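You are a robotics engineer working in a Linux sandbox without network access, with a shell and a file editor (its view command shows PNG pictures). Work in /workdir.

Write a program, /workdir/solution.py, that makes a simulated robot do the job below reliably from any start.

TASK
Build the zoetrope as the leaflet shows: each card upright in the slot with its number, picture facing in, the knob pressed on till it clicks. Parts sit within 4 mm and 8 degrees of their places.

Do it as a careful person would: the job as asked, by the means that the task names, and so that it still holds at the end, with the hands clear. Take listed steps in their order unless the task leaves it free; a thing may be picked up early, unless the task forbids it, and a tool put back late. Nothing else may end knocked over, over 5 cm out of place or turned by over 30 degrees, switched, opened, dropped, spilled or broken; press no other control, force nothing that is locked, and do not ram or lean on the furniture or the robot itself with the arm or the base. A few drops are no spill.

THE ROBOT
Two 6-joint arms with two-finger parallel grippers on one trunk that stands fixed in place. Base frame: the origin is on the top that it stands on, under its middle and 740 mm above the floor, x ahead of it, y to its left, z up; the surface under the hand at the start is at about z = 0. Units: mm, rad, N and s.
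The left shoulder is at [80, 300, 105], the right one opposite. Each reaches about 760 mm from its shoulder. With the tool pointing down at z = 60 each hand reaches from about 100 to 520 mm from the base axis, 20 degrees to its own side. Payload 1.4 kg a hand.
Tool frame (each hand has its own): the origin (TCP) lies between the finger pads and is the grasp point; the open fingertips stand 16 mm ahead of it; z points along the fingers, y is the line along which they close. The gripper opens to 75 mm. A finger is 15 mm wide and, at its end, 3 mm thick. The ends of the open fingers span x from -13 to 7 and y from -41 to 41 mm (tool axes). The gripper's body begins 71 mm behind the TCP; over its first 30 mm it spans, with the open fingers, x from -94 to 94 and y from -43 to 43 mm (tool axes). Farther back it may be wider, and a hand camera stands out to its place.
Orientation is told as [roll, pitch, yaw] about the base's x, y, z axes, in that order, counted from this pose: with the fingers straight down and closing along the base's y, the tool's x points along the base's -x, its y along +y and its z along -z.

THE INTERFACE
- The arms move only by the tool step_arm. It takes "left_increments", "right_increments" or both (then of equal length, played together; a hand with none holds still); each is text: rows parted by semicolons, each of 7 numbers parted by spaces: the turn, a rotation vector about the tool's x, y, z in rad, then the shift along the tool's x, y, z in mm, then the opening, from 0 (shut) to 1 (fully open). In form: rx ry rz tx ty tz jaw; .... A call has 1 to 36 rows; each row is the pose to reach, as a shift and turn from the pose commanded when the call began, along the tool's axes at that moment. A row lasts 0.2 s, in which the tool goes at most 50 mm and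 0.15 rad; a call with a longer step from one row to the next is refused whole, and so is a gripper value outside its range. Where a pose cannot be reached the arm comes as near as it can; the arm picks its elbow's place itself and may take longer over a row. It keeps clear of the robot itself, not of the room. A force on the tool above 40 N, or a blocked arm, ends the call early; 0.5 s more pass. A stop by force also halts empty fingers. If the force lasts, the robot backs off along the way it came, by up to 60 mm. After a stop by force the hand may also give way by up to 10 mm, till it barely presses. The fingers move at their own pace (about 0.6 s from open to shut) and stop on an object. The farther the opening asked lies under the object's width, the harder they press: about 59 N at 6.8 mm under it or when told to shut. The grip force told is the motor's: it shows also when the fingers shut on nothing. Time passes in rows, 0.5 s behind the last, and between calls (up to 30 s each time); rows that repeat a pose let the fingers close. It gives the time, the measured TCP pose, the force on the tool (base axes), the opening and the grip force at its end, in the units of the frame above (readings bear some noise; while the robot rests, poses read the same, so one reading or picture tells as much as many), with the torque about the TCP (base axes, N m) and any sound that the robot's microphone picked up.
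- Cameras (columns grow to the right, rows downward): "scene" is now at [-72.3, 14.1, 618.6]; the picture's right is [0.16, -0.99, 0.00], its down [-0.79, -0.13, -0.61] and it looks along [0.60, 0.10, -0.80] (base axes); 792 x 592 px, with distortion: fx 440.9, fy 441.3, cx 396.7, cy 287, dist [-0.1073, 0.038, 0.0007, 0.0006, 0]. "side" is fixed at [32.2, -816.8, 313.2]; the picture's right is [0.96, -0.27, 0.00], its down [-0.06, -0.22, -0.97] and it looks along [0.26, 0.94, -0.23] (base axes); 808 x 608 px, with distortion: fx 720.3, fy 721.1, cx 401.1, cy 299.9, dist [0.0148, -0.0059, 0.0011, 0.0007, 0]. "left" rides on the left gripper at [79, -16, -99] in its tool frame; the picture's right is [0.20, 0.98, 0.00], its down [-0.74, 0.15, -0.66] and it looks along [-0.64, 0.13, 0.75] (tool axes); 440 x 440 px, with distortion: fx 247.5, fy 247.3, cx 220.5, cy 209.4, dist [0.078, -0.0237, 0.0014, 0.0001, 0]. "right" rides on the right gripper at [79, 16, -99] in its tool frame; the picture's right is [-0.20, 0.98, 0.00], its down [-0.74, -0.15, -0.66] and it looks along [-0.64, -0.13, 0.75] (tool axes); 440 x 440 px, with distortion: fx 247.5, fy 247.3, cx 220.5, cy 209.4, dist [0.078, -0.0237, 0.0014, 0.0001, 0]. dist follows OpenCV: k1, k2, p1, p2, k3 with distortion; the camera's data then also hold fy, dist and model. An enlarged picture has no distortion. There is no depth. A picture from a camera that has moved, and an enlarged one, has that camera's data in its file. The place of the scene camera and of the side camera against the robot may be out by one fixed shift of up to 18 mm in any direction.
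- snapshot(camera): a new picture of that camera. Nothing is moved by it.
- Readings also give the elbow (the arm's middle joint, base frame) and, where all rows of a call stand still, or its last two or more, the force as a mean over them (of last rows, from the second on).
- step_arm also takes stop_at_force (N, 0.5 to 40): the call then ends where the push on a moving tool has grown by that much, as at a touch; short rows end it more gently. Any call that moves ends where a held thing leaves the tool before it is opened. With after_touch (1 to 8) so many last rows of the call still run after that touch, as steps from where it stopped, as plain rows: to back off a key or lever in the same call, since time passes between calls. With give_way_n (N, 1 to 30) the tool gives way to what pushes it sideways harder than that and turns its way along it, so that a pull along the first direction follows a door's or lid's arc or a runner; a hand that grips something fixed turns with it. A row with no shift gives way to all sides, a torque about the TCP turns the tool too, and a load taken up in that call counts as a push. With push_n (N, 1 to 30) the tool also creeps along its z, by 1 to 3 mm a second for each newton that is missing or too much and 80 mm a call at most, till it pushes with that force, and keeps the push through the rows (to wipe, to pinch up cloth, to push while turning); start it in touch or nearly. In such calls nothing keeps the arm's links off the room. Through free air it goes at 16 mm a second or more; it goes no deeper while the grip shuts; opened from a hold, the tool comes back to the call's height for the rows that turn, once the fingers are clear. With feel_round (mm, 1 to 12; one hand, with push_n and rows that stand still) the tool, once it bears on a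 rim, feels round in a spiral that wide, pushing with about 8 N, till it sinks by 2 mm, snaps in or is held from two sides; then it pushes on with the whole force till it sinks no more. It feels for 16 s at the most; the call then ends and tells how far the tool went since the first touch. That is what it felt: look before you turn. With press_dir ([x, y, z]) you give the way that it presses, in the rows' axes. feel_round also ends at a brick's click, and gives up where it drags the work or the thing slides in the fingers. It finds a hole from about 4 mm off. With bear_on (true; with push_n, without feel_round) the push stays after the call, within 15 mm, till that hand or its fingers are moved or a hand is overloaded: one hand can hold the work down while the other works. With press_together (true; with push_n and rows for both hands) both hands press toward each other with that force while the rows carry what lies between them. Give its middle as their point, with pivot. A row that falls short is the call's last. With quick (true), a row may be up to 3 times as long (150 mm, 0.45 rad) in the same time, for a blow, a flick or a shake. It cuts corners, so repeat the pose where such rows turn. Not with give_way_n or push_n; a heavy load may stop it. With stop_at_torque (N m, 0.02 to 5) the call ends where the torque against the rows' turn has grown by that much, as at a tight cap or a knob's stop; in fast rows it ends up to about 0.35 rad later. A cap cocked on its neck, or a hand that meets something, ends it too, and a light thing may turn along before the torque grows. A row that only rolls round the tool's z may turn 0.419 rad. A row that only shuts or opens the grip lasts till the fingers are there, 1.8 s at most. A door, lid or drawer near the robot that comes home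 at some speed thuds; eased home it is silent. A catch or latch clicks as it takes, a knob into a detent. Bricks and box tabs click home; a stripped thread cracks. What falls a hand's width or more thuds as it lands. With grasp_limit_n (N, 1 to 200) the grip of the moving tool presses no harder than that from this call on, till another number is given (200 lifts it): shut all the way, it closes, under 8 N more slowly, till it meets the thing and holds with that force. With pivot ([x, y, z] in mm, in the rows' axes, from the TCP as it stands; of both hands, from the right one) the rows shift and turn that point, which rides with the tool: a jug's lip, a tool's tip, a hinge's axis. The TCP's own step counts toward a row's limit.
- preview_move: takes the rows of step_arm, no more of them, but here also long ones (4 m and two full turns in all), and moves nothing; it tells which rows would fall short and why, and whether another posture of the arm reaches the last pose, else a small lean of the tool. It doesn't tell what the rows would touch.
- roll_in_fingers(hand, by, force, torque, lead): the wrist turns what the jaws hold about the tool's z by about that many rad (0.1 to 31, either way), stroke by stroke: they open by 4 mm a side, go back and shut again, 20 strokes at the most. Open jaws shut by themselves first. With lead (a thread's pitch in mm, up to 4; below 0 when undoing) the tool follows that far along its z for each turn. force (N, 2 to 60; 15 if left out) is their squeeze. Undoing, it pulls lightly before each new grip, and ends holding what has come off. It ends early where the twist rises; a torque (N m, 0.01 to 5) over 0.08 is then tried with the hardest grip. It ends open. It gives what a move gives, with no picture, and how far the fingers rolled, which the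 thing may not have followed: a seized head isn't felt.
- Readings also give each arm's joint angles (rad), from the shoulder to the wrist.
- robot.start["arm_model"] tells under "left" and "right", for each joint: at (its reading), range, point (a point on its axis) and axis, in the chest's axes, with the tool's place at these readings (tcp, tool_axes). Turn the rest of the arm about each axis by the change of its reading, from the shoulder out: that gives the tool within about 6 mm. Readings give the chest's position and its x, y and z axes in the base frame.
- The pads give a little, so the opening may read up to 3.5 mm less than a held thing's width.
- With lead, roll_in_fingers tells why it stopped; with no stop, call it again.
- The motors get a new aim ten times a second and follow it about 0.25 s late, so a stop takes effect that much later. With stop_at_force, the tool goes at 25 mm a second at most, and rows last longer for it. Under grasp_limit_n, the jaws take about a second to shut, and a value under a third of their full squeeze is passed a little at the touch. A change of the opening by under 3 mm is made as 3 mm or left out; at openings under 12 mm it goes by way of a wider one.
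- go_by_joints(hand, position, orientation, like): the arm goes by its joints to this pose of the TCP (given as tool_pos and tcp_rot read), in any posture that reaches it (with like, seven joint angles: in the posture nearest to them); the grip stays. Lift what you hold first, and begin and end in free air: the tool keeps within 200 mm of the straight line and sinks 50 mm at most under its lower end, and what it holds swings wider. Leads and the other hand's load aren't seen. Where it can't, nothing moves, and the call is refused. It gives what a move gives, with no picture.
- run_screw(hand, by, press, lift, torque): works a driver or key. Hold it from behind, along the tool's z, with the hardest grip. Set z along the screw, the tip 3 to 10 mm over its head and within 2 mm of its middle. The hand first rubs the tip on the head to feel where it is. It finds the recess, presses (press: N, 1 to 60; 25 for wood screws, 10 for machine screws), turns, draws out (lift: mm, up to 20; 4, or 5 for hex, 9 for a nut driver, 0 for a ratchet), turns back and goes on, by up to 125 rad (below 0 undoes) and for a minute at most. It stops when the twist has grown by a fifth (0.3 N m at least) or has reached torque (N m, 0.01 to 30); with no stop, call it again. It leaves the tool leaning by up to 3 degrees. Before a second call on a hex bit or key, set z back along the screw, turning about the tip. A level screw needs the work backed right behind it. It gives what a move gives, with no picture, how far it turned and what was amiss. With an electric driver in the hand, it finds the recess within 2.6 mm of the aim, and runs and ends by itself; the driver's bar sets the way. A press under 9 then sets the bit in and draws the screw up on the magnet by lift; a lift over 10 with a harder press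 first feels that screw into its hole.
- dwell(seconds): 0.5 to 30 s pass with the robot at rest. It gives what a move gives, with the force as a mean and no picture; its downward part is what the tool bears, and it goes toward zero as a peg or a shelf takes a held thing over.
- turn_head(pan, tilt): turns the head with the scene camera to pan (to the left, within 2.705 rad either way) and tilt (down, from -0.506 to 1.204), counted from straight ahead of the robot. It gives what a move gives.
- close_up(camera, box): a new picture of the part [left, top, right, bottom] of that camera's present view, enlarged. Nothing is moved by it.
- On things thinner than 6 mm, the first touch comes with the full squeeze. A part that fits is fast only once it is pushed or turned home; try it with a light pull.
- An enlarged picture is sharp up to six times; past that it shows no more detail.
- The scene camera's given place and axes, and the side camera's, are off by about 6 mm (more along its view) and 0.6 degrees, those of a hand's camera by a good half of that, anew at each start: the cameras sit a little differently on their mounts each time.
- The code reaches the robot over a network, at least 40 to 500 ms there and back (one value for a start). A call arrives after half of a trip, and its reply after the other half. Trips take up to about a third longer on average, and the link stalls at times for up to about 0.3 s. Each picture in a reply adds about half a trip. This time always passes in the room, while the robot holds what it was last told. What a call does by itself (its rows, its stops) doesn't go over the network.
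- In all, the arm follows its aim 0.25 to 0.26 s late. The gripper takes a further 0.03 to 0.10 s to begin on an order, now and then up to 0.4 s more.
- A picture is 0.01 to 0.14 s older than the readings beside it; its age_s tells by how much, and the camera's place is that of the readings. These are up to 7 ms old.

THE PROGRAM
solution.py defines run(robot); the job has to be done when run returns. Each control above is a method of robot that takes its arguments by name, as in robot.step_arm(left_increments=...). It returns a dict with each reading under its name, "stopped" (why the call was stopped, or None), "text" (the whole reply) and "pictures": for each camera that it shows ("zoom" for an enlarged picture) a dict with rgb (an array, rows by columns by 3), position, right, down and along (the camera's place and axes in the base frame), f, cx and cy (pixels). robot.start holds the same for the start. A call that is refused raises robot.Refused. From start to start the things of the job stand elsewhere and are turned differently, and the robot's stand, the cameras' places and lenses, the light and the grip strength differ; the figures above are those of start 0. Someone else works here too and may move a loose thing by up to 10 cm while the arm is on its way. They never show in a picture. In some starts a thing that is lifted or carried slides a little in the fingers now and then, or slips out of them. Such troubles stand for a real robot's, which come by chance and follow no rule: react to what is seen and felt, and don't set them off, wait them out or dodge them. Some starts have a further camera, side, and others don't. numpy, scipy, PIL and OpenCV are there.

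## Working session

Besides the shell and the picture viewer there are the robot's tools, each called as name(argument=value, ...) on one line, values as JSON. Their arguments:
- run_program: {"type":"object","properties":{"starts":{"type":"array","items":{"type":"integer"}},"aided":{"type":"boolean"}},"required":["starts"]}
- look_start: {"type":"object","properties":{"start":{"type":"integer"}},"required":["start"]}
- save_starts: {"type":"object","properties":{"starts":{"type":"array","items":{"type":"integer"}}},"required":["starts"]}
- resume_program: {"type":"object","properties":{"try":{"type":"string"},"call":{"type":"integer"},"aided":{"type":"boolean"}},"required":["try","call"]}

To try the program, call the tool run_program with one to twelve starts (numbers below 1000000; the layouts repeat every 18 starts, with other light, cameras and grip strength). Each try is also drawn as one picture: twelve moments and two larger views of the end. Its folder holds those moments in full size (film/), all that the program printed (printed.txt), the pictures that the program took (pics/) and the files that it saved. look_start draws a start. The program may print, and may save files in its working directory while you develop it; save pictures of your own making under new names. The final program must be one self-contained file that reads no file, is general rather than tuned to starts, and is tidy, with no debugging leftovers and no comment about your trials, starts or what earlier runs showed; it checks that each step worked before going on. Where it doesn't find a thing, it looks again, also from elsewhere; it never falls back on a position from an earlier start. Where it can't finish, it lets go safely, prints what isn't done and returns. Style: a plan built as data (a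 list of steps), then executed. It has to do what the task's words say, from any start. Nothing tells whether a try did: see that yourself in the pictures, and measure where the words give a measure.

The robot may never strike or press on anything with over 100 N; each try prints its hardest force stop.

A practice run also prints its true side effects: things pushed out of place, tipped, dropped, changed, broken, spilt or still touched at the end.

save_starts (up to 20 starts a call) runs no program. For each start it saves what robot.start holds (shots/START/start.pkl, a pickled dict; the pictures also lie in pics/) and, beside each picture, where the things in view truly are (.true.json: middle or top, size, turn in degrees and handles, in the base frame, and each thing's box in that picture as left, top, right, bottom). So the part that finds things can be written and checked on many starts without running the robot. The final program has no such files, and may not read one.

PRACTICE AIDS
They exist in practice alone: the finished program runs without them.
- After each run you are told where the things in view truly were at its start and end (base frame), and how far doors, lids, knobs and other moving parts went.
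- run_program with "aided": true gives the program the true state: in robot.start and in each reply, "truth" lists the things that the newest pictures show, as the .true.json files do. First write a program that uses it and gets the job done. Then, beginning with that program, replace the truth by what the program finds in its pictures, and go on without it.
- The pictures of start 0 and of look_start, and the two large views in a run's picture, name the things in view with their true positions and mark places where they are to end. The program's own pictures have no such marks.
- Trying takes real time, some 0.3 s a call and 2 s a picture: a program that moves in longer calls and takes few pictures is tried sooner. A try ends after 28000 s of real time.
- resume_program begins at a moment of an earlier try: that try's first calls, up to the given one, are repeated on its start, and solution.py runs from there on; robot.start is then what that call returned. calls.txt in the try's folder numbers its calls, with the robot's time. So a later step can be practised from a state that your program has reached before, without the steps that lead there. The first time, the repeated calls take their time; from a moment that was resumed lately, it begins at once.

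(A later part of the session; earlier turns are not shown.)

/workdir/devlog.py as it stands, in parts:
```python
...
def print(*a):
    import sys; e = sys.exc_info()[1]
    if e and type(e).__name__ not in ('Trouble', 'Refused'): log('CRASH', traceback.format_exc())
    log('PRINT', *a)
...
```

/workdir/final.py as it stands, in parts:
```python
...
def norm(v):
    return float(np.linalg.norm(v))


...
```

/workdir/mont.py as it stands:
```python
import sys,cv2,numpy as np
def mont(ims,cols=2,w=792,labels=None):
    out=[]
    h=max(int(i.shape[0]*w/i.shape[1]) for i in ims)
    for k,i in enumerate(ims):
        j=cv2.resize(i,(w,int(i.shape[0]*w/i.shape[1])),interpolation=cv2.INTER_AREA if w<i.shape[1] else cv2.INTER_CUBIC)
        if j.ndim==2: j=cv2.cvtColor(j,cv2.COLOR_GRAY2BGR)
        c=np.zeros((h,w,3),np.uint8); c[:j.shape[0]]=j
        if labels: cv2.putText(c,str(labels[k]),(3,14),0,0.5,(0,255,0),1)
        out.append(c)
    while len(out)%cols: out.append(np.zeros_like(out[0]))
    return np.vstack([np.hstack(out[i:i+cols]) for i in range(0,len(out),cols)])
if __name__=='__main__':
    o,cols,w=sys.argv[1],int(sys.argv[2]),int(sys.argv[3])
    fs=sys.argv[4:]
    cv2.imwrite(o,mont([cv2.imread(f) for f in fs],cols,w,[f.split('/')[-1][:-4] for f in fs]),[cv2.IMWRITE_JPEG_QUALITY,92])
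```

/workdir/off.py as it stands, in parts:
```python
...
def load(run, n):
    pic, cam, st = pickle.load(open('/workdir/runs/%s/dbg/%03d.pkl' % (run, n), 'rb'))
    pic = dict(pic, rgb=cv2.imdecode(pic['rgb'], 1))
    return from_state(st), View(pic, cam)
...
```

run_program(starts=[50005,50006,50007,50008,50009,50010,50011,50012,50013,50014,50017,50020])

```text
start 50005: the program ran to its end; ended at 725 s after 575 calls; force stops 0; side effects: none; picture: runs/039_start50005/film.png
truly, at the start (base frame, mm): bearing collar middle [242.0, 44.0, 16.0], turned 61.0 degrees; slotted disc middle [312.0, 370.0, 27.0], turned -18.0 degrees; spacer sleeve middle [464.0, 371.0, 26.0], turned 66.0 degrees; picture card middle [260.0, -155.0, 41.0], turned -90.0 degrees; picture card middle [260.0, -227.0, 41.0], turned -90.0 degrees; picture card middle [260.0, -299.0, 41.0], turned -90.0 degrees; picture card middle [260.0, -371.0, 41.0], turned -90.0 degrees; picture card middle [355.0, -155.0, 41.0], turned -90.0 degrees; picture card middle [355.0, -227.0, 41.0], turned -90.0 degrees; picture card middle [355.0, -299.0, 41.0], turned -90.0 degrees; picture card middle [355.0, -371.0, 41.0], turned -90.0 degrees; picture card middle [450.0, -155.0, 41.0], turned -90.0 degrees; picture card middle [450.0, -227.0, 41.0], turned -90.0 degrees; picture card middle [450.0, -299.0, 41.0], turned -90.0 degrees; picture card middle [450.0, -371.0, 41.0], turned -90.0 degrees; top ring middle [435.0, 170.0, 22.0], turned -90.0 degrees
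truly, at the end (base frame, mm): bearing collar middle [361.0, -20.0, 42.0], turned 47.0 degrees; slotted disc middle [360.0, -20.0, 65.0], turned 122.0 degrees; spacer sleeve middle [360.0, -20.0, 98.0], turned -132.0 degrees; picture card middle [418.0, 17.0, 83.0], turned -58.0 degrees; picture card middle [292.0, -22.0, 83.0], turned 92.0 degrees; picture card middle [396.0, -77.0, 83.0], turned -148.0 degrees; picture card middle [324.0, 38.0, 83.0], turned 32.0 degrees; picture card middle [328.0, -80.0, 83.0], turned 152.0 degrees; picture card middle [357.0, 48.0, 83.0], turned 2.0 degrees; picture card middle [420.0, -51.0, 83.0], turned -118.0 degrees; picture card middle [302.0, -56.0, 83.0], turned 122.0 degrees; picture card middle [362.0, -88.0, 83.0], turned -177.0 degrees; picture card middle [300.0, 12.0, 83.0], turned 62.0 degrees; picture card middle [428.0, -17.0, 83.0], turned -88.0 degrees; picture card middle [392.0, 41.0, 83.0], turned -28.0 degrees; top ring middle [360.0, -20.0, 120.0], turned -118.0 degrees

start 50006: the program ran to its end; ended at 831 s after 651 calls; force stops 0; side effects: none; picture: runs/039_start50006/film.png
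truly, at the start (base frame, mm): bearing collar middle [109.0, 139.0, 6.0], turned 141.0 degrees; slotted disc middle [289.0, 490.0, 26.0], turned 124.0 degrees; spacer sleeve middle [457.0, 456.0, 26.0], turned -105.0 degrees; picture card middle [260.0, -55.0, 41.0], turned -90.0 degrees; picture card middle [260.0, -127.0, 41.0], turned -90.0 degrees; picture card middle [260.0, -199.0, 41.0], turned -90.0 degrees; picture card middle [260.0, -271.0, 41.0], turned -90.0 degrees; picture card middle [355.0, -55.0, 41.0], turned -90.0 degrees; picture card middle [355.0, -127.0, 41.0], turned -90.0 degrees; picture card middle [355.0, -199.0, 41.0], turned -90.0 degrees; picture card middle [355.0, -271.0, 41.0], turned -90.0 degrees; picture card middle [450.0, -55.0, 41.0], turned -90.0 degrees; picture card middle [450.0, -127.0, 41.0], turned -90.0 degrees; picture card middle [450.0, -199.0, 41.0], turned -90.0 degrees; picture card middle [450.0, -271.0, 41.0], turned -90.0 degrees; top ring middle [435.0, 270.0, 22.0], turned -90.0 degrees
truly, at the end (base frame, mm): bearing collar middle [360.0, 80.0, 42.0], turned 81.0 degrees; slotted disc middle [360.0, 80.0, 65.0], turned -122.0 degrees; spacer sleeve middle [360.0, 80.0, 98.0], turned 18.0 degrees; picture card middle [302.0, 116.0, 83.0], turned 58.0 degrees; picture card middle [392.0, 20.0, 83.0], turned -152.0 degrees; picture card middle [396.0, 138.0, 83.0], turned -32.0 degrees; picture card middle [324.0, 22.0, 83.0], turned 148.0 degrees; picture card middle [428.0, 77.0, 83.0], turned -92.0 degrees; picture card middle [300.0, 48.0, 83.0], turned 118.0 degrees; picture card middle [362.0, 148.0, 83.0], turned -2.0 degrees; picture card middle [418.0, 44.0, 83.0], turned -122.0 degrees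; picture card middle [420.0, 112.0, 83.0], turned -62.0 degrees; picture card middle [358.0, 12.0, 83.0], turned 178.0 degrees; picture card middle [328.0, 140.0, 83.0], turned 28.0 degrees; picture card middle [292.0, 83.0, 83.0], turned 88.0 degrees; top ring middle [360.0, 80.0, 120.0], turned -123.0 degrees

start 50007: the program ran to its end; ended at 824 s after 669 calls; force stops 0; side effects: none; picture: runs/039_start50007/film.png
truly, at the start (base frame, mm): bearing collar middle [238.0, 218.0, 16.0], turned 71.0 degrees; slotted disc middle [223.0, 360.0, 27.0], turned 25.0 degrees; spacer sleeve middle [413.0, 368.0, 26.0], turned -174.0 degrees; picture card middle [260.0, -105.0, 41.0], turned -90.0 degrees; picture card middle [260.0, -177.0, 41.0], turned -90.0 degrees; picture card middle [260.0, -249.0, 41.0], turned -90.0 degrees; picture card middle [260.0, -321.0, 41.0], turned -90.0 degrees; picture card middle [355.0, -105.0, 41.0], turned -90.0 degrees; picture card middle [355.0, -177.0, 41.0], turned -90.0 degrees; picture card middle [355.0, -249.0, 41.0], turned -90.0 degrees; picture card middle [355.0, -321.0, 41.0], turned -90.0 degrees; picture card middle [450.0, -105.0, 41.0], turned -90.0 degrees; picture card middle [450.0, -177.0, 41.0], turned -90.0 degrees; picture card middle [450.0, -249.0, 41.0], turned -90.0 degrees; picture card middle [450.0, -321.0, 41.0], turned -90.0 degrees; top ring middle [435.0, 220.0, 22.0], turned -90.0 degrees
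truly, at the end (base frame, mm): bearing collar middle [360.0, 30.0, 42.0], turned 13.0 degrees; slotted disc middle [360.0, 30.0, 65.0], turned 122.0 degrees; spacer sleeve middle [360.0, 30.0, 98.0], turned -38.0 degrees; picture card middle [417.0, 66.0, 83.0], turned -58.0 degrees; picture card middle [292.0, 28.0, 83.0], turned 93.0 degrees; picture card middle [396.0, -27.0, 83.0], turned -148.0 degrees; picture card middle [323.0, 88.0, 83.0], turned 32.0 degrees; picture card middle [328.0, -30.0, 83.0], turned 152.0 degrees; picture card middle [357.0, 98.0, 83.0], turned 2.0 degrees; picture card middle [420.0, -1.0, 83.0], turned -118.0 degrees; picture card middle [302.0, -6.0, 83.0], turned 122.0 degrees; picture card middle [362.0, -38.0, 83.0], turned -177.0 degrees; picture card middle [300.0, 62.0, 83.0], turned 62.0 degrees; picture card middle [428.0, 33.0, 83.0], turned -87.0 degrees; picture card middle [392.0, 90.0, 83.0], turned -28.0 degrees; top ring middle [360.0, 30.0, 120.0], turned -118.0 degrees
put the disc on the spindle: the left arm stopped: stopped in row 9 (left hand): the held thing left the tool; the commanded pose is now the measured one

start 50008: the program ran to its end; ended at 761 s after 602 calls; force stops 0; side effects: none; picture: runs/039_start50008/film.png
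truly, at the start (base frame, mm): bearing collar middle [189.0, 160.0, 11.0], turned 60.0 degrees; slotted disc middle [232.0, 353.0, 27.0], turned 60.0 degrees; spacer sleeve middle [507.0, 365.0, 26.0], turned 132.0 degrees; picture card middle [260.0, -105.0, 41.0], turned -90.0 degrees; picture card middle [260.0, -177.0, 41.0], turned -90.0 degrees; picture card middle [260.0, -249.0, 41.0], turned -90.0 degrees; picture card middle [260.0, -321.0, 41.0], turned -90.0 degrees; picture card middle [355.0, -105.0, 41.0], turned -90.0 degrees; picture card middle [355.0, -177.0, 41.0], turned -90.0 degrees; picture card middle [355.0, -249.0, 41.0], turned -90.0 degrees; picture card middle [355.0, -321.0, 41.0], turned -90.0 degrees; picture card middle [450.0, -105.0, 41.0], turned -90.0 degrees; picture card middle [450.0, -177.0, 41.0], turned -90.0 degrees; picture card middle [450.0, -249.0, 41.0], turned -90.0 degrees; picture card middle [450.0, -321.0, 41.0], turned -90.0 degrees; top ring middle [435.0, 220.0, 22.0], turned -90.0 degrees
truly, at the end (base frame, mm): bearing collar middle [360.0, 30.0, 42.0], turned 107.0 degrees; slotted disc middle [360.0, 30.0, 65.0], turned 121.0 degrees; spacer sleeve middle [360.0, 30.0, 98.0], turned -126.0 degrees; picture card middle [418.0, 65.0, 83.0], turned -59.0 degrees; picture card middle [292.0, 29.0, 83.0], turned 91.0 degrees; picture card middle [394.0, -28.0, 83.0], turned -149.0 degrees; picture card middle [325.0, 89.0, 83.0], turned 31.0 degrees; picture card middle [326.0, -29.0, 83.0], turned 151.0 degrees; picture card middle [358.0, 98.0, 83.0], turned 1.0 degrees; picture card middle [419.0, -3.0, 83.0], turned -119.0 degrees; picture card middle [301.0, -5.0, 83.0], turned 121.0 degrees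; picture card middle [360.0, -38.0, 83.0], turned -179.0 degrees; picture card middle [300.0, 63.0, 83.0], turned 61.0 degrees; picture card middle [426.0, 31.0, 83.0], turned -89.0 degrees; picture card middle [393.0, 90.0, 83.0], turned -29.0 degrees; top ring middle [360.0, 30.0, 120.0], turned -119.0 degrees
put the collar on the spindle: the left arm can't reach

start 50009: the program ran to its end; ended at 800 s after 582 calls; force stops 0; side effects: none; picture: runs/039_start50009/film.png
truly, at the start (base frame, mm): bearing collar middle [204.0, 230.0, 16.0], turned 178.0 degrees; slotted disc middle [242.0, 418.0, 27.0], turned 13.0 degrees; spacer sleeve middle [498.0, 348.0, 26.0], turned 100.0 degrees; picture card middle [260.0, -105.0, 41.0], turned -90.0 degrees; picture card middle [260.0, -177.0, 41.0], turned -90.0 degrees; picture card middle [260.0, -249.0, 41.0], turned -90.0 degrees; picture card middle [260.0, -321.0, 41.0], turned -90.0 degrees; picture card middle [355.0, -105.0, 41.0], turned -90.0 degrees; picture card middle [355.0, -177.0, 41.0], turned -90.0 degrees; picture card middle [355.0, -249.0, 41.0], turned -90.0 degrees; picture card middle [355.0, -321.0, 41.0], turned -90.0 degrees; picture card middle [450.0, -105.0, 41.0], turned -90.0 degrees; picture card middle [450.0, -177.0, 41.0], turned -90.0 degrees; picture card middle [450.0, -249.0, 41.0], turned -90.0 degrees; picture card middle [450.0, -321.0, 41.0], turned -90.0 degrees; top ring middle [435.0, 220.0, 22.0], turned -90.0 degrees
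truly, at the end (base frame, mm): bearing collar middle [360.0, 31.0, 42.0], turned 137.0 degrees; slotted disc middle [360.0, 30.0, 65.0], turned 119.0 degrees; spacer sleeve middle [360.0, 31.0, 98.0], turned -105.0 degrees; picture card middle [419.0, 63.0, 83.0], turned -61.0 degrees; picture card middle [292.0, 32.0, 83.0], turned 89.0 degrees; picture card middle [392.0, -29.0, 83.0], turned -151.0 degrees; picture card middle [327.0, 90.0, 83.0], turned 29.0 degrees; picture card middle [325.0, -28.0, 83.0], turned 149.0 degrees; picture card middle [361.0, 98.0, 83.0], turned -1.0 degrees; picture card middle [418.0, -5.0, 83.0], turned -121.0 degrees; picture card middle [300.0, -2.0, 83.0], turned 119.0 degrees; picture card middle [358.0, -38.0, 83.0], turned 179.0 degrees; picture card middle [302.0, 66.0, 83.0], turned 59.0 degrees; picture card middle [428.0, 29.0, 83.0], turned -91.0 degrees; picture card middle [395.0, 89.0, 83.0], turned -31.0 degrees; top ring middle [361.0, 30.0, 120.0], turned -121.0 degrees

start 50010: the program ran to its end; ended at 1023 s after 869 calls; force stops 0; side effects: none; picture: runs/039_start50010/film.png
truly, at the start (base frame, mm): bearing collar middle [110.0, -97.0, 6.0], turned -166.0 degrees; slotted disc middle [217.0, 152.0, 27.0], turned 130.0 degrees; spacer sleeve middle [432.0, 189.0, 26.0], turned 111.0 degrees; picture card middle [260.0, -305.0, 41.0], turned -90.0 degrees; picture card middle [260.0, -377.0, 41.0], turned -90.0 degrees; picture card middle [260.0, -449.0, 41.0], turned -90.0 degrees; picture card middle [260.0, -521.0, 41.0], turned -90.0 degrees; picture card middle [355.0, -305.0, 41.0], turned -90.0 degrees; picture card middle [355.0, -377.0, 41.0], turned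 -90.0 degrees; picture card middle [355.0, -449.0, 41.0], turned -90.0 degrees; picture card middle [355.0, -521.0, 41.0], turned -90.0 degrees; picture card middle [450.0, -305.0, 41.0], turned -90.0 degrees; picture card middle [450.0, -377.0, 41.0], turned -90.0 degrees; picture card middle [450.0, -449.0, 41.0], turned -90.0 degrees; picture card middle [450.0, -521.0, 41.0], turned -90.0 degrees; top ring middle [435.0, 20.0, 22.0], turned -90.0 degrees
truly, at the end (base frame, mm): bearing collar middle [361.0, -170.0, 42.0], turned 163.0 degrees; slotted disc middle [361.0, -170.0, 65.0], turned -164.0 degrees; spacer sleeve middle [361.0, -170.0, 98.0], turned -158.0 degrees; picture card middle [342.0, -105.0, 83.0], turned 16.0 degrees; picture card middle [345.0, -236.0, 83.0], turned 166.0 degrees; picture card middle [426.0, -151.0, 83.0], turned -74.0 degrees; picture card middle [297.0, -188.0, 83.0], turned 106.0 degrees; picture card middle [410.0, -217.0, 83.0], turned -134.0 degrees; picture card middle [294.0, -154.0, 83.0], turned 76.0 degrees; picture card middle [408.0, -121.0, 83.0], turned -44.0 degrees; picture card middle [380.0, -235.0, 83.0], turned -164.0 degrees; picture card middle [427.0, -186.0, 83.0], turned -104.0 degrees; picture card middle [315.0, -217.0, 83.0], turned 136.0 degrees; picture card middle [377.0, -104.0, 83.0], turned -14.0 degrees; picture card middle [311.0, -123.0, 83.0], turned 46.0 degrees; top ring middle [361.0, -170.0, 120.0], turned -44.0 degrees
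stand card 4 in its slot: the card 4 doesn't go into its slot
stand card 4 in its slot: the right arm can't reach
stand card 4 in its slot: the card 4 is not to be seen at its slot
stand card 4 in its slot: the right arm can't reach

start 50011: the program ran to its end; ended at 681 s after 636 calls; force stops 0; side effects: none; picture: runs/039_start50011/film.png
truly, at the start (base frame, mm): bearing collar middle [225.0, 287.0, 16.0], turned 0.0 degrees; slotted disc middle [266.0, 476.0, 27.0], turned 38.0 degrees; spacer sleeve middle [439.0, 379.0, 26.0], turned 90.0 degrees; picture card middle [260.0, -55.0, 41.0], turned -90.0 degrees; picture card middle [260.0, -127.0, 41.0], turned -90.0 degrees; picture card middle [260.0, -199.0, 41.0], turned -90.0 degrees; picture card middle [260.0, -271.0, 41.0], turned -90.0 degrees; picture card middle [355.0, -55.0, 41.0], turned -90.0 degrees; picture card middle [355.0, -127.0, 41.0], turned -90.0 degrees; picture card middle [355.0, -199.0, 41.0], turned -90.0 degrees; picture card middle [355.0, -271.0, 41.0], turned -90.0 degrees; picture card middle [450.0, -55.0, 41.0], turned -90.0 degrees; picture card middle [450.0, -127.0, 41.0], turned -90.0 degrees; picture card middle [450.0, -199.0, 41.0], turned -90.0 degrees; picture card middle [450.0, -271.0, 41.0], turned -90.0 degrees; top ring middle [435.0, 270.0, 22.0], turned -90.0 degrees
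truly, at the end (base frame, mm): bearing collar middle [360.0, 80.0, 42.0], turned -31.0 degrees; slotted disc middle [360.0, 80.0, 65.0], turned 139.0 degrees; spacer sleeve middle [360.0, 80.0, 98.0], turned -149.0 degrees; picture card middle [405.0, 131.0, 83.0], turned -41.0 degrees; picture card middle [295.0, 58.0, 83.0], turned 109.0 degrees; picture card middle [411.0, 35.0, 83.0], turned -131.0 degrees; picture card middle [309.0, 125.0, 83.0], turned 49.0 degrees; picture card middle [346.0, 13.0, 83.0], turned 169.0 degrees; picture card middle [338.0, 144.0, 83.0], turned 19.0 degrees; picture card middle [426.0, 66.0, 83.0], turned -101.0 degrees; picture card middle [315.0, 28.0, 83.0], turned 139.0 degrees; picture card middle [381.0, 15.0, 83.0], turned -161.0 degrees; picture card middle [293.0, 93.0, 83.0], turned 78.0 degrees; picture card middle [424.0, 101.0, 83.0], turned -71.0 degrees; picture card middle [373.0, 146.0, 83.0], turned -11.0 degrees; top ring middle [360.0, 79.0, 120.0], turned -102.0 degrees
put the disc on the spindle: the left arm stopped: stopped in row 3 (left hand): the held thing left the tool; the commanded pose is now the measured one

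start 50012: the program ran to its end; ended at 759 s after 612 calls; force stops 0; side effects: none; picture: runs/039_start50012/film.png
truly, at the start (base frame, mm): bearing collar middle [211.0, 63.0, 16.0], turned 43.0 degrees; slotted disc middle [240.0, 392.0, 27.0], turned 68.0 degrees; spacer sleeve middle [415.0, 392.0, 26.0], turned -122.0 degrees; picture card middle [260.0, -105.0, 41.0], turned -90.0 degrees; picture card middle [260.0, -177.0, 41.0], turned -90.0 degrees; picture card middle [260.0, -249.0, 41.0], turned -90.0 degrees; picture card middle [260.0, -321.0, 41.0], turned -90.0 degrees; picture card middle [355.0, -105.0, 41.0], turned -90.0 degrees; picture card middle [355.0, -177.0, 41.0], turned -90.0 degrees; picture card middle [355.0, -249.0, 41.0], turned -90.0 degrees; picture card middle [355.0, -321.0, 41.0], turned -90.0 degrees; picture card middle [450.0, -105.0, 41.0], turned -90.0 degrees; picture card middle [450.0, -177.0, 41.0], turned -90.0 degrees; picture card middle [450.0, -249.0, 41.0], turned -90.0 degrees; picture card middle [450.0, -321.0, 41.0], turned -90.0 degrees; top ring middle [435.0, 220.0, 22.0], turned -90.0 degrees
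truly, at the end (base frame, mm): bearing collar middle [360.0, 30.0, 42.0], turned 59.0 degrees; slotted disc middle [360.0, 30.0, 65.0], turned 128.0 degrees; spacer sleeve middle [360.0, 30.0, 98.0], turned -18.0 degrees; picture card middle [413.0, 73.0, 83.0], turned -52.0 degrees; picture card middle [293.0, 21.0, 83.0], turned 99.0 degrees; picture card middle [402.0, -23.0, 83.0], turned -142.0 degrees; picture card middle [317.0, 84.0, 83.0], turned 38.0 degrees; picture card middle [335.0, -31.0, 83.0], turned 158.0 degrees; picture card middle [349.0, 98.0, 83.0], turned 8.0 degrees; picture card middle [423.0, 6.0, 83.0], turned -112.0 degrees; picture card middle [306.0, -12.0, 83.0], turned 128.0 degrees; picture card middle [369.0, -37.0, 83.0], turned -171.0 degrees; picture card middle [296.0, 55.0, 83.0], turned 68.0 degrees; picture card middle [427.0, 41.0, 83.0], turned -82.0 degrees; picture card middle [384.0, 94.0, 83.0], turned -22.0 degrees; top ring middle [360.0, 30.0, 120.0], turned -112.0 degrees
put the collar on the spindle: the collar is not where it was

start 50013: the program ran to its end; ended at 887 s after 633 calls; force stops 0; side effects: none; picture: runs/039_start50013/film.png
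truly, at the start (base frame, mm): bearing collar middle [225.0, 249.0, 16.0], turned 12.0 degrees; slotted disc middle [344.0, 443.0, 26.0], turned -93.0 degrees; spacer sleeve middle [456.0, 323.0, 26.0], turned 98.0 degrees; picture card middle [260.0, -105.0, 41.0], turned -90.0 degrees; picture card middle [260.0, -177.0, 41.0], turned -90.0 degrees; picture card middle [260.0, -249.0, 41.0], turned -90.0 degrees; picture card middle [260.0, -321.0, 41.0], turned -90.0 degrees; picture card middle [355.0, -105.0, 41.0], turned -90.0 degrees; picture card middle [355.0, -177.0, 41.0], turned -90.0 degrees; picture card middle [355.0, -249.0, 41.0], turned -90.0 degrees; picture card middle [355.0, -321.0, 41.0], turned -90.0 degrees; picture card middle [450.0, -105.0, 41.0], turned -90.0 degrees; picture card middle [450.0, -177.0, 41.0], turned -90.0 degrees; picture card middle [450.0, -249.0, 41.0], turned -90.0 degrees; picture card middle [450.0, -321.0, 41.0], turned -90.0 degrees; top ring middle [435.0, 220.0, 22.0], turned -90.0 degrees
truly, at the end (base frame, mm): bearing collar middle [360.0, 30.0, 42.0], turned -22.0 degrees; slotted disc middle [360.0, 30.0, 65.0], turned 137.0 degrees; spacer sleeve middle [360.0, 30.0, 98.0], turned 26.0 degrees; picture card middle [406.0, 80.0, 83.0], turned -43.0 degrees; picture card middle [295.0, 11.0, 83.0], turned 107.0 degrees; picture card middle [409.0, -17.0, 83.0], turned -133.0 degrees; picture card middle [310.0, 77.0, 83.0], turned 47.0 degrees; picture card middle [344.0, -36.0, 83.0], turned 167.0 degrees; picture card middle [340.0, 95.0, 83.0], turned 17.0 degrees; picture card middle [426.0, 15.0, 83.0], turned -103.0 degrees; picture card middle [313.0, -19.0, 83.0], turned 137.0 degrees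; picture card middle [379.0, -35.0, 83.0], turned -163.0 degrees; picture card middle [293.0, 46.0, 83.0], turned 77.0 degrees; picture card middle [425.0, 50.0, 83.0], turned -73.0 degrees; picture card middle [375.0, 96.0, 83.0], turned -13.0 degrees; top ring middle [360.0, 30.0, 120.0], turned -104.0 degrees

start 50014: the program ran to its end; ended at 1465 s after 738 calls; force stops 0; side effects: none; picture: runs/039_start50014/film.png
truly, at the start (base frame, mm): bearing collar middle [139.0, 412.0, 6.0], turned 115.0 degrees; slotted disc middle [216.0, 593.0, 27.0], turned -53.0 degrees; spacer sleeve middle [493.0, 554.0, 26.0], turned -36.0 degrees; picture card middle [260.0, 95.0, 41.0], turned -90.0 degrees; picture card middle [260.0, 23.0, 41.0], turned -90.0 degrees; picture card middle [260.0, -49.0, 41.0], turned -90.0 degrees; picture card middle [260.0, -121.0, 41.0], turned -90.0 degrees; picture card middle [355.0, 95.0, 41.0], turned -90.0 degrees; picture card middle [355.0, 23.0, 41.0], turned -90.0 degrees; picture card middle [355.0, -49.0, 41.0], turned -90.0 degrees; picture card middle [355.0, -121.0, 41.0], turned -90.0 degrees; picture card middle [450.0, 95.0, 41.0], turned -90.0 degrees; picture card middle [450.0, 23.0, 41.0], turned -90.0 degrees; picture card middle [450.0, -49.0, 41.0], turned -90.0 degrees; picture card middle [450.0, -121.0, 41.0], turned -90.0 degrees; top ring middle [435.0, 420.0, 22.0], turned -90.0 degrees
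truly, at the end (base frame, mm): bearing collar middle [360.0, 230.0, 42.0], turned -95.0 degrees; slotted disc middle [360.0, 230.0, 65.0], turned -163.0 degrees; spacer sleeve middle [360.0, 230.0, 98.0], turned -108.0 degrees; picture card middle [341.0, 295.0, 83.0], turned 17.0 degrees; picture card middle [345.0, 164.0, 83.0], turned 166.0 degrees; picture card middle [426.0, 250.0, 83.0], turned -73.0 degrees; picture card middle [295.0, 211.0, 83.0], turned 107.0 degrees; picture card middle [410.0, 184.0, 83.0], turned -134.0 degrees; picture card middle [294.0, 246.0, 83.0], turned 77.0 degrees; picture card middle [407.0, 280.0, 83.0], turned -43.0 degrees; picture card middle [380.0, 165.0, 83.0], turned -163.0 degrees; picture card middle [426.0, 215.0, 83.0], turned -103.0 degrees; picture card middle [313.0, 181.0, 83.0], turned 137.0 degrees; picture card middle [376.0, 296.0, 83.0], turned -14.0 degrees; picture card middle [313.0, 276.0, 83.0], turned 47.0 degrees; top ring middle [361.0, 230.0, 120.0], turned -164.0 degrees
put the sleeve on the spindle: the sleeve is not where it was
stand card 12 in its slot: the card 12 is not where it was

start 50017: the program ran to its end; ended at 854 s after 631 calls; force stops 0; side effects: none; picture: runs/039_start50017/film.png
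truly, at the start (base frame, mm): bearing collar middle [35.0, 153.0, 6.0], turned -59.0 degrees; slotted disc middle [231.0, 365.0, 27.0], turned 63.0 degrees; spacer sleeve middle [403.0, 302.0, 26.0], turned 20.0 degrees; picture card middle [210.0, -155.0, 41.0], turned -90.0 degrees; picture card middle [210.0, -227.0, 41.0], turned -90.0 degrees; picture card middle [210.0, -299.0, 41.0], turned -90.0 degrees; picture card middle [210.0, -371.0, 41.0], turned -90.0 degrees; picture card middle [305.0, -155.0, 41.0], turned -90.0 degrees; picture card middle [305.0, -227.0, 41.0], turned -90.0 degrees; picture card middle [305.0, -299.0, 41.0], turned -90.0 degrees; picture card middle [305.0, -371.0, 41.0], turned -90.0 degrees; picture card middle [400.0, -155.0, 41.0], turned -90.0 degrees; picture card middle [400.0, -227.0, 41.0], turned -90.0 degrees; picture card middle [400.0, -299.0, 41.0], turned -90.0 degrees; picture card middle [400.0, -371.0, 41.0], turned -90.0 degrees; top ring middle [385.0, 170.0, 22.0], turned -90.0 degrees
truly, at the end (base frame, mm): bearing collar middle [310.0, -20.0, 42.0], turned 33.0 degrees; slotted disc middle [310.0, -20.0, 65.0], turned 120.0 degrees; spacer sleeve middle [310.0, -20.0, 98.0], turned 125.0 degrees; picture card middle [369.0, 14.0, 83.0], turned -60.0 degrees; picture card middle [242.0, -19.0, 83.0], turned 90.0 degrees; picture card middle [345.0, -78.0, 83.0], turned -150.0 degrees; picture card middle [276.0, 39.0, 83.0], turned 30.0 degrees; picture card middle [276.0, -78.0, 83.0], turned 150.0 degrees; picture card middle [310.0, 48.0, 83.0], turned 0.0 degrees; picture card middle [370.0, -53.0, 83.0], turned -120.0 degrees; picture card middle [251.0, -54.0, 83.0], turned 120.0 degrees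; picture card middle [310.0, -88.0, 83.0], turned -179.0 degrees; picture card middle [251.0, 15.0, 83.0], turned 60.0 degrees; picture card middle [378.0, -19.0, 83.0], turned -90.0 degrees; picture card middle [344.0, 39.0, 83.0], turned -30.0 degrees; top ring middle [310.0, -20.0, 120.0], turned -120.0 degrees
put the collar on the spindle: the right arm stopped: out of reach
put the collar on the spindle: the left arm stopped: stopped in row 7 (left hand): the held thing left the tool; the commanded pose is now the measured one

start 50020: the program ran to its end; ended at 728 s after 673 calls; force stops 0; side effects: none; picture: runs/039_start50020/film.png
truly, at the start (base frame, mm): bearing collar middle [120.0, 112.0, 6.0], turned -113.0 degrees; slotted disc middle [298.0, 408.0, 27.0], turned -172.0 degrees; spacer sleeve middle [489.0, 369.0, 26.0], turned -54.0 degrees; picture card middle [260.0, -105.0, 41.0], turned -90.0 degrees; picture card middle [260.0, -177.0, 41.0], turned -90.0 degrees; picture card middle [260.0, -249.0, 41.0], turned -90.0 degrees; picture card middle [260.0, -321.0, 41.0], turned -90.0 degrees; picture card middle [355.0, -105.0, 41.0], turned -90.0 degrees; picture card middle [355.0, -177.0, 41.0], turned -90.0 degrees; picture card middle [355.0, -249.0, 41.0], turned -90.0 degrees; picture card middle [355.0, -321.0, 41.0], turned -90.0 degrees; picture card middle [450.0, -105.0, 41.0], turned -90.0 degrees; picture card middle [450.0, -177.0, 41.0], turned -90.0 degrees; picture card middle [450.0, -249.0, 41.0], turned -90.0 degrees; picture card middle [450.0, -321.0, 41.0], turned -90.0 degrees; top ring middle [435.0, 220.0, 22.0], turned -90.0 degrees
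truly, at the end (base frame, mm): bearing collar middle [361.0, 30.0, 42.0], turned -155.0 degrees; slotted disc middle [360.0, 30.0, 65.0], turned 125.0 degrees; spacer sleeve middle [360.0, 29.0, 98.0], turned -81.0 degrees; picture card middle [415.0, 69.0, 83.0], turned -55.0 degrees; picture card middle [292.0, 24.0, 83.0], turned 95.0 degrees; picture card middle [399.0, -26.0, 83.0], turned -145.0 degrees; picture card middle [321.0, 85.0, 83.0], turned 36.0 degrees; picture card middle [332.0, -30.0, 83.0], turned 155.0 degrees; picture card middle [354.0, 97.0, 83.0], turned 5.0 degrees; picture card middle [422.0, 1.0, 83.0], turned -115.0 degrees; picture card middle [306.0, -9.0, 83.0], turned 125.0 degrees; picture card middle [366.0, -38.0, 83.0], turned -175.0 degrees; picture card middle [300.0, 57.0, 83.0], turned 65.0 degrees; picture card middle [428.0, 36.0, 83.0], turned -85.0 degrees; picture card middle [389.0, 91.0, 83.0], turned -25.0 degrees; top ring middle [361.0, 30.0, 120.0], turned -115.0 degrees
see that all the cards stand upright in their slots: the fingers don't get round the disc that way
```

```bash
cd /workdir && cat > endpics.py <<'E'
import sys,glob,json,cv2,numpy as np,os
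from mont import mont
shift={1:(0,-50),2:(0,50),7:(0,50),6:(0,-200),10:(0,200),13:(-50,-50),17:(0,-100)}
ims=[];labs=[]
for d in sorted(glob.glob('runs/%s_*'%sys.argv[1])):
    s=int(d.split('start')[1]); dx,dy=shift.get(s%18,(0,0)); P=np.array([360+dx,30+dy,143.])
    fs=sorted(glob.glob(d+'/pics/*.json'),key=lambda f:int(os.path.basename(f).split('_')[0]))[-8:]
    best=None
    for f in fs:
        j=json.load(open(f)); j=j.get('camera',j) if isinstance(j.get('camera'),dict) else j
        v=P-np.array(j['position']); z=v@j['along']; u=j['cx']+j['f']*(v@j['right'])/z; w=j['cy']+j['f']*(v@j['down'])/z
        im=cv2.imread(f[:-4]+'png'); sc=j['f']/z
        if not(0<u<im.shape[1] and 0<w<im.shape[0]): continue
        worth=sc*(1-abs(v[2])/np.linalg.norm(v))
        if best is None or worth>best[0]: best=(worth,im,u,w,sc,os.path.basename(f))
    _,im,u,w,sc,n=best; r=int(42*sc)
    ims.append(cv2.getRectSubPix(im,(2*r,2*r),(float(u),float(w)))); labs.append('%d %s'%(s,n[:4]))
cv2.imwrite('v/m.png',mont(ims,4,320,labs))
E
cat runs/039_start50005/pics/$(ls runs/039_start50005/pics | grep json | tail -1) | head -c 600; python3 endpics.py 039
```

```text
{"position": [49.5, 229.2, 263.2], "right": [0.5598, 0.8252, -0.0762], "down": [0.3864, -0.1786, 0.9049], "along": [0.7331, -0.536, -0.4187], "f": 968.2, "cx": 246.9, "cy": 214.0, "age_s": 0.067}
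```

View /workdir/v/m.png

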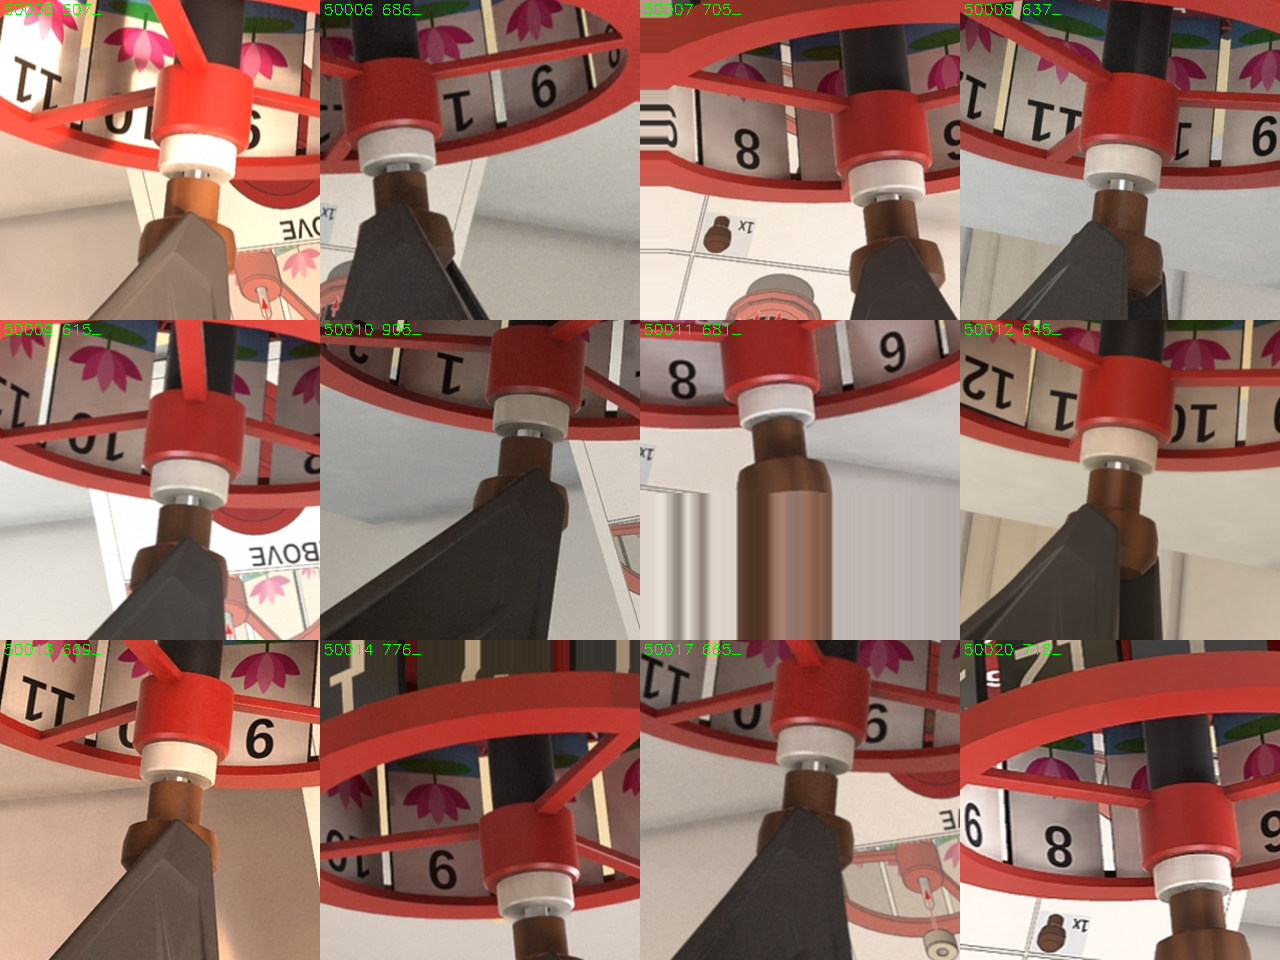

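```bash
cd /workdir && sed -i 's/\[-8:\]/[-6:]/; s/143\.\])/148.])/; s/if not(0<u<im.shape\[1\] and 0<w<im.shape\[0\])/if not(20*sc<u<im.shape[1]-20*sc and 20*sc<w<im.shape[0]-20*sc)/; s/r=int(42\*sc)/r=int(34*sc)/' endpics.py && python3 endpics.py 039
```

```text
(no output)
```

View /workdir/v/m.png

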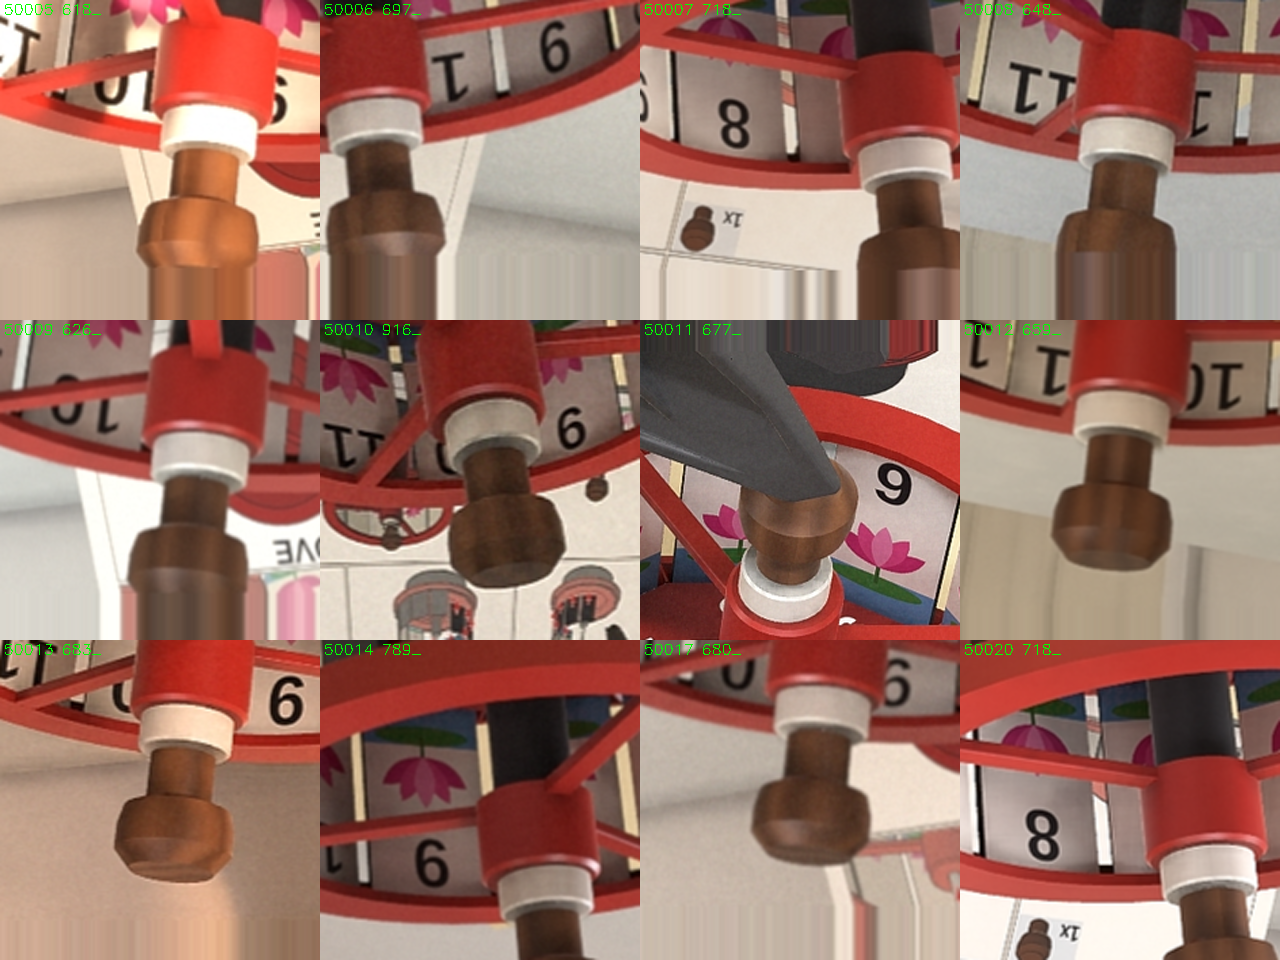

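```bash
cd /workdir && python3 - <<'E'
import glob,json,os,numpy as np
for s in (50010,50014,50020):
    L=[l.split() for l in open(f'runs/039_start{s}/calls.txt') if l.split()[0].isdigit()]
    t=[float(l[1]) for l in L]
    print(s,[(L[k+1][0],t[k],round(t[k+1]-t[k])) for k in range(len(t)-1) if t[k+1]-t[k]>16])
    print([ (l[0],l[1],l[3]) for l in L if l[3] not in('step_arm','close_up')][8:])
d='runs/039_start50013'
fs=sorted(glob.glob(d+'/pics/*.json'),key=lambda f:int(os.path.basename(f).split('_')[0]))
print([(os.path.basename(f)[:3],int(json.load(open(f))['f'])) for f in fs[-90:] if json.load(open(f))['position'][2]>550])
E
```

```text
50010 []
[('28', '17.5', 'snapshot'), ('29', '17.6', 'snapshot'), ('31', '23.8', 'snapshot'), ('33', '24.5', 'snapshot'), ('35', '26.6', 'turn_head'), ('36', '26.6', 'snapshot'), ('37', '26.7', 'snapshot'), ('39', '27.3', 'snapshot'), ('49', '37.8', 'snapshot'), ('52', '47.6', 'snapshot'), ('79', '91.0', 'snapshot'), ('81', '93.2', 'snapshot'), ('84', '96.8', 'snapshot'), ('87', '108.0', 'snapshot'), ('90', '110.5', 'snapshot'), ('93', '112.8', 'snapshot'), ('97', '115.3', 'snapshot'), ('186', '227.7', 'snapshot'), ('192', '236.1', 'snapshot'), ('199', '247.3', 'snapshot'), ('203', '254.0', 'snapshot'), ('238', '294.1', 'snapshot'), ('244', '302.4', 'snapshot'), ('362', '399.6', 'snapshot'), ('368', '406.0', 'snapshot'), ('393', '445.2', 'snapshot'), ('435', '492.2', 'snapshot'), ('443', '500.1', 'snapshot'), ('479', '540.9', 'snapshot'), ('483', '549.3', 'snapshot'), ('516', '580.5', 'snapshot'), ('524', '591.5', 'snapshot'), ('562', '632.8', 'snapshot'), ('566', '639.8', 'snapshot'), ('573', '652.1', 'snapshot'), ('577', '659.1', 'snapshot'), ('615', '700.8', 'snapshot'), ('619', '708.0', 'snapshot'), ('626', '720.8', 'snapshot'),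 ('632', '729.8', 'snapshot'), ('726', '842.1', 'snapshot'), ('730', '850.3', 'snapshot'), ('790', '919.0', 'snapshot'), ('792', '921.0', 'snapshot'), ('795', '924.6', 'snapshot'), ('844', '992.3', 'snapshot'), ('861', '1008.5', 'snapshot')]
50014 []
[('31', '38.4', 'snapshot'), ('32', '39.2', 'snapshot'), ('35', '46.2', 'snapshot'), ('37', '50.1', 'turn_head'), ('38', '50.6', 'snapshot'), ('39', '51.3', 'snapshot'), ('41', '53.3', 'snapshot'), ('45', '58.3', 'snapshot'), ('50', '69.0', 'turn_head'), ('51', '69.5', 'snapshot'), ('52', '70.3', 'snapshot'), ('59', '84.3', 'snapshot'), ('61', '88.3', 'turn_head'), ('62', '88.9', 'snapshot'), ('67', '93.4', 'snapshot'), ('69', '101.8', 'turn_head'), ('70', '102.3', 'snapshot'), ('71', '103.0', 'snapshot'), ('73', '110.0', 'snapshot'), ('75', '113.4', 'turn_head'), ('76', '113.9', 'snapshot'), ('79', '119.7', 'snapshot'), ('81', '127.8', 'snapshot'), ('118', '200.1', 'snapshot'), ('120', '203.9', 'snapshot'), ('126', '218.9', 'snapshot'), ('142', '238.7', 'snapshot'), ('150', '254.0', 'snapshot'), ('222', '369.9', 'snapshot'), ('226', '378.8', 'snapshot'), ('232', '392.2', 'snapshot'), ('236', '401.3', 'snapshot'), ('381', '699.2', 'snapshot'), ('385', '708.5', 'snapshot'), ('392', '724.4', 'snapshot'), ('398', '735.7', 'snapshot'), ('518', '986.4', 'snapshot'), ('522', '995.1', 'snapshot'), ('562', '1068.4', 'snapshot'), ('564', '1070.4', 'snapshot'), ('570', '1092.4', 'snapshot'), ('575', '1107.1', 'snapshot'), ('579', '1116.0', 'snapshot'), ('635', '1236.6', 'snapshot'), ('637', '1240.0', 'snapshot'), ('699', '1376.7', 'snapshot')]
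50020 []
[('36', '23.8', 'snapshot'), ('38', '29.8', 'snapshot'), ('65', '67.2', 'snapshot'), ('67', '69.7', 'snapshot'), ('70', '72.5', 'snapshot'), ('72', '78.4', 'snapshot'), ('76', '81.3', 'snapshot'), ('80', '83.4', 'snapshot'), ('84', '85.5', 'snapshot'), ('86', '87.2', 'snapshot'), ('90', '89.9', 'snapshot'), ('94', '92.6', 'snapshot'), ('131', '134.6', 'snapshot'), ('135', '142.0', 'snapshot'), ('142', '155.2', 'snapshot'), ('144', '156.6', 'snapshot'), ('148', '164.0', 'snapshot'), ('283', '291.6', 'snapshot'), ('287', '299.6', 'snapshot'), ('399', '419.3', 'snapshot'), ('403', '427.7', 'snapshot'), ('575', '613.7', 'snapshot'), ('577', '615.8', 'snapshot'), ('579', '617.0', 'snapshot'), ('581', '618.3', 'snapshot'), ('590', '633.8', 'snapshot'), ('592', '636.0', 'snapshot'), ('595', '638.9', 'snapshot'), ('617', '664.9', 'snapshot'), ('641', '693.4', 'snapshot'), ('664', '713.1', 'snapshot'), ('666', '713.4', 'snapshot'), ('668', '714.9', 'snapshot'), ('671', '715.5', 'snapshot')]
[('517', 2460), ('521', 2462), ('526', 2170), ('538', 2228), ('542', 2462), ('546', 2462), ('551', 2317), ('555', 2462), ('578', 2228), ('582', 2460), ('587', 2462), ('592', 2316), ('596', 2462), ('600', 2168), ('613', 1710), ('616', 2444), ('620', 2446), ('678', 2131)]
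```

View /workdir/runs/039_start50014/film.png

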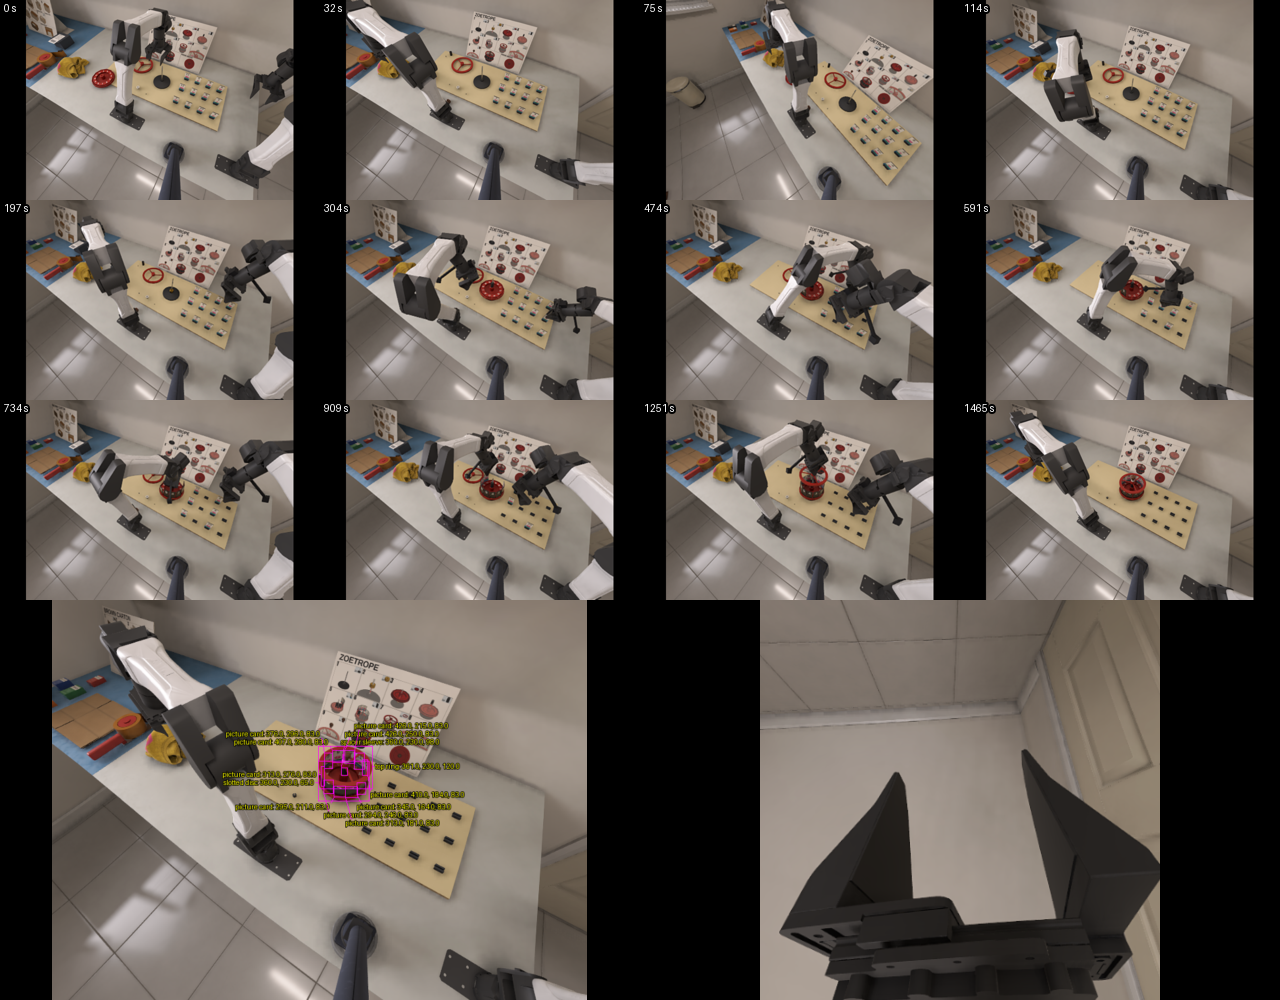

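```bash
cd /workdir && python3 mont.py v/m.png 2 640 runs/039_start50013/pics/600_*.png runs/039_start50013/pics/678_*.png; python3 mont.py v/m2.png 5 300 $(for n in $(seq 592 622); do ls runs/039_start50014/pics/${n}_*.png 2>/dev/null | head -1; done | head -20); python3 mont.py v/m3.png 5 300 $(python3 - <<'E'
import glob,json,os
fs=sorted(glob.glob('runs/039_start50010/pics/*.json'),key=lambda f:int(os.path.basename(f).split('_')[0]))
fs=[f for f in fs if 262<int(os.path.basename(f).split('_')[0])<460 and json.load(open(f))['position'][2]>550]
print(*[f[:-4]+'png' for f in fs[::max(1,len(fs)//15)][:20]])
E
)
```

```text
(no output)
```

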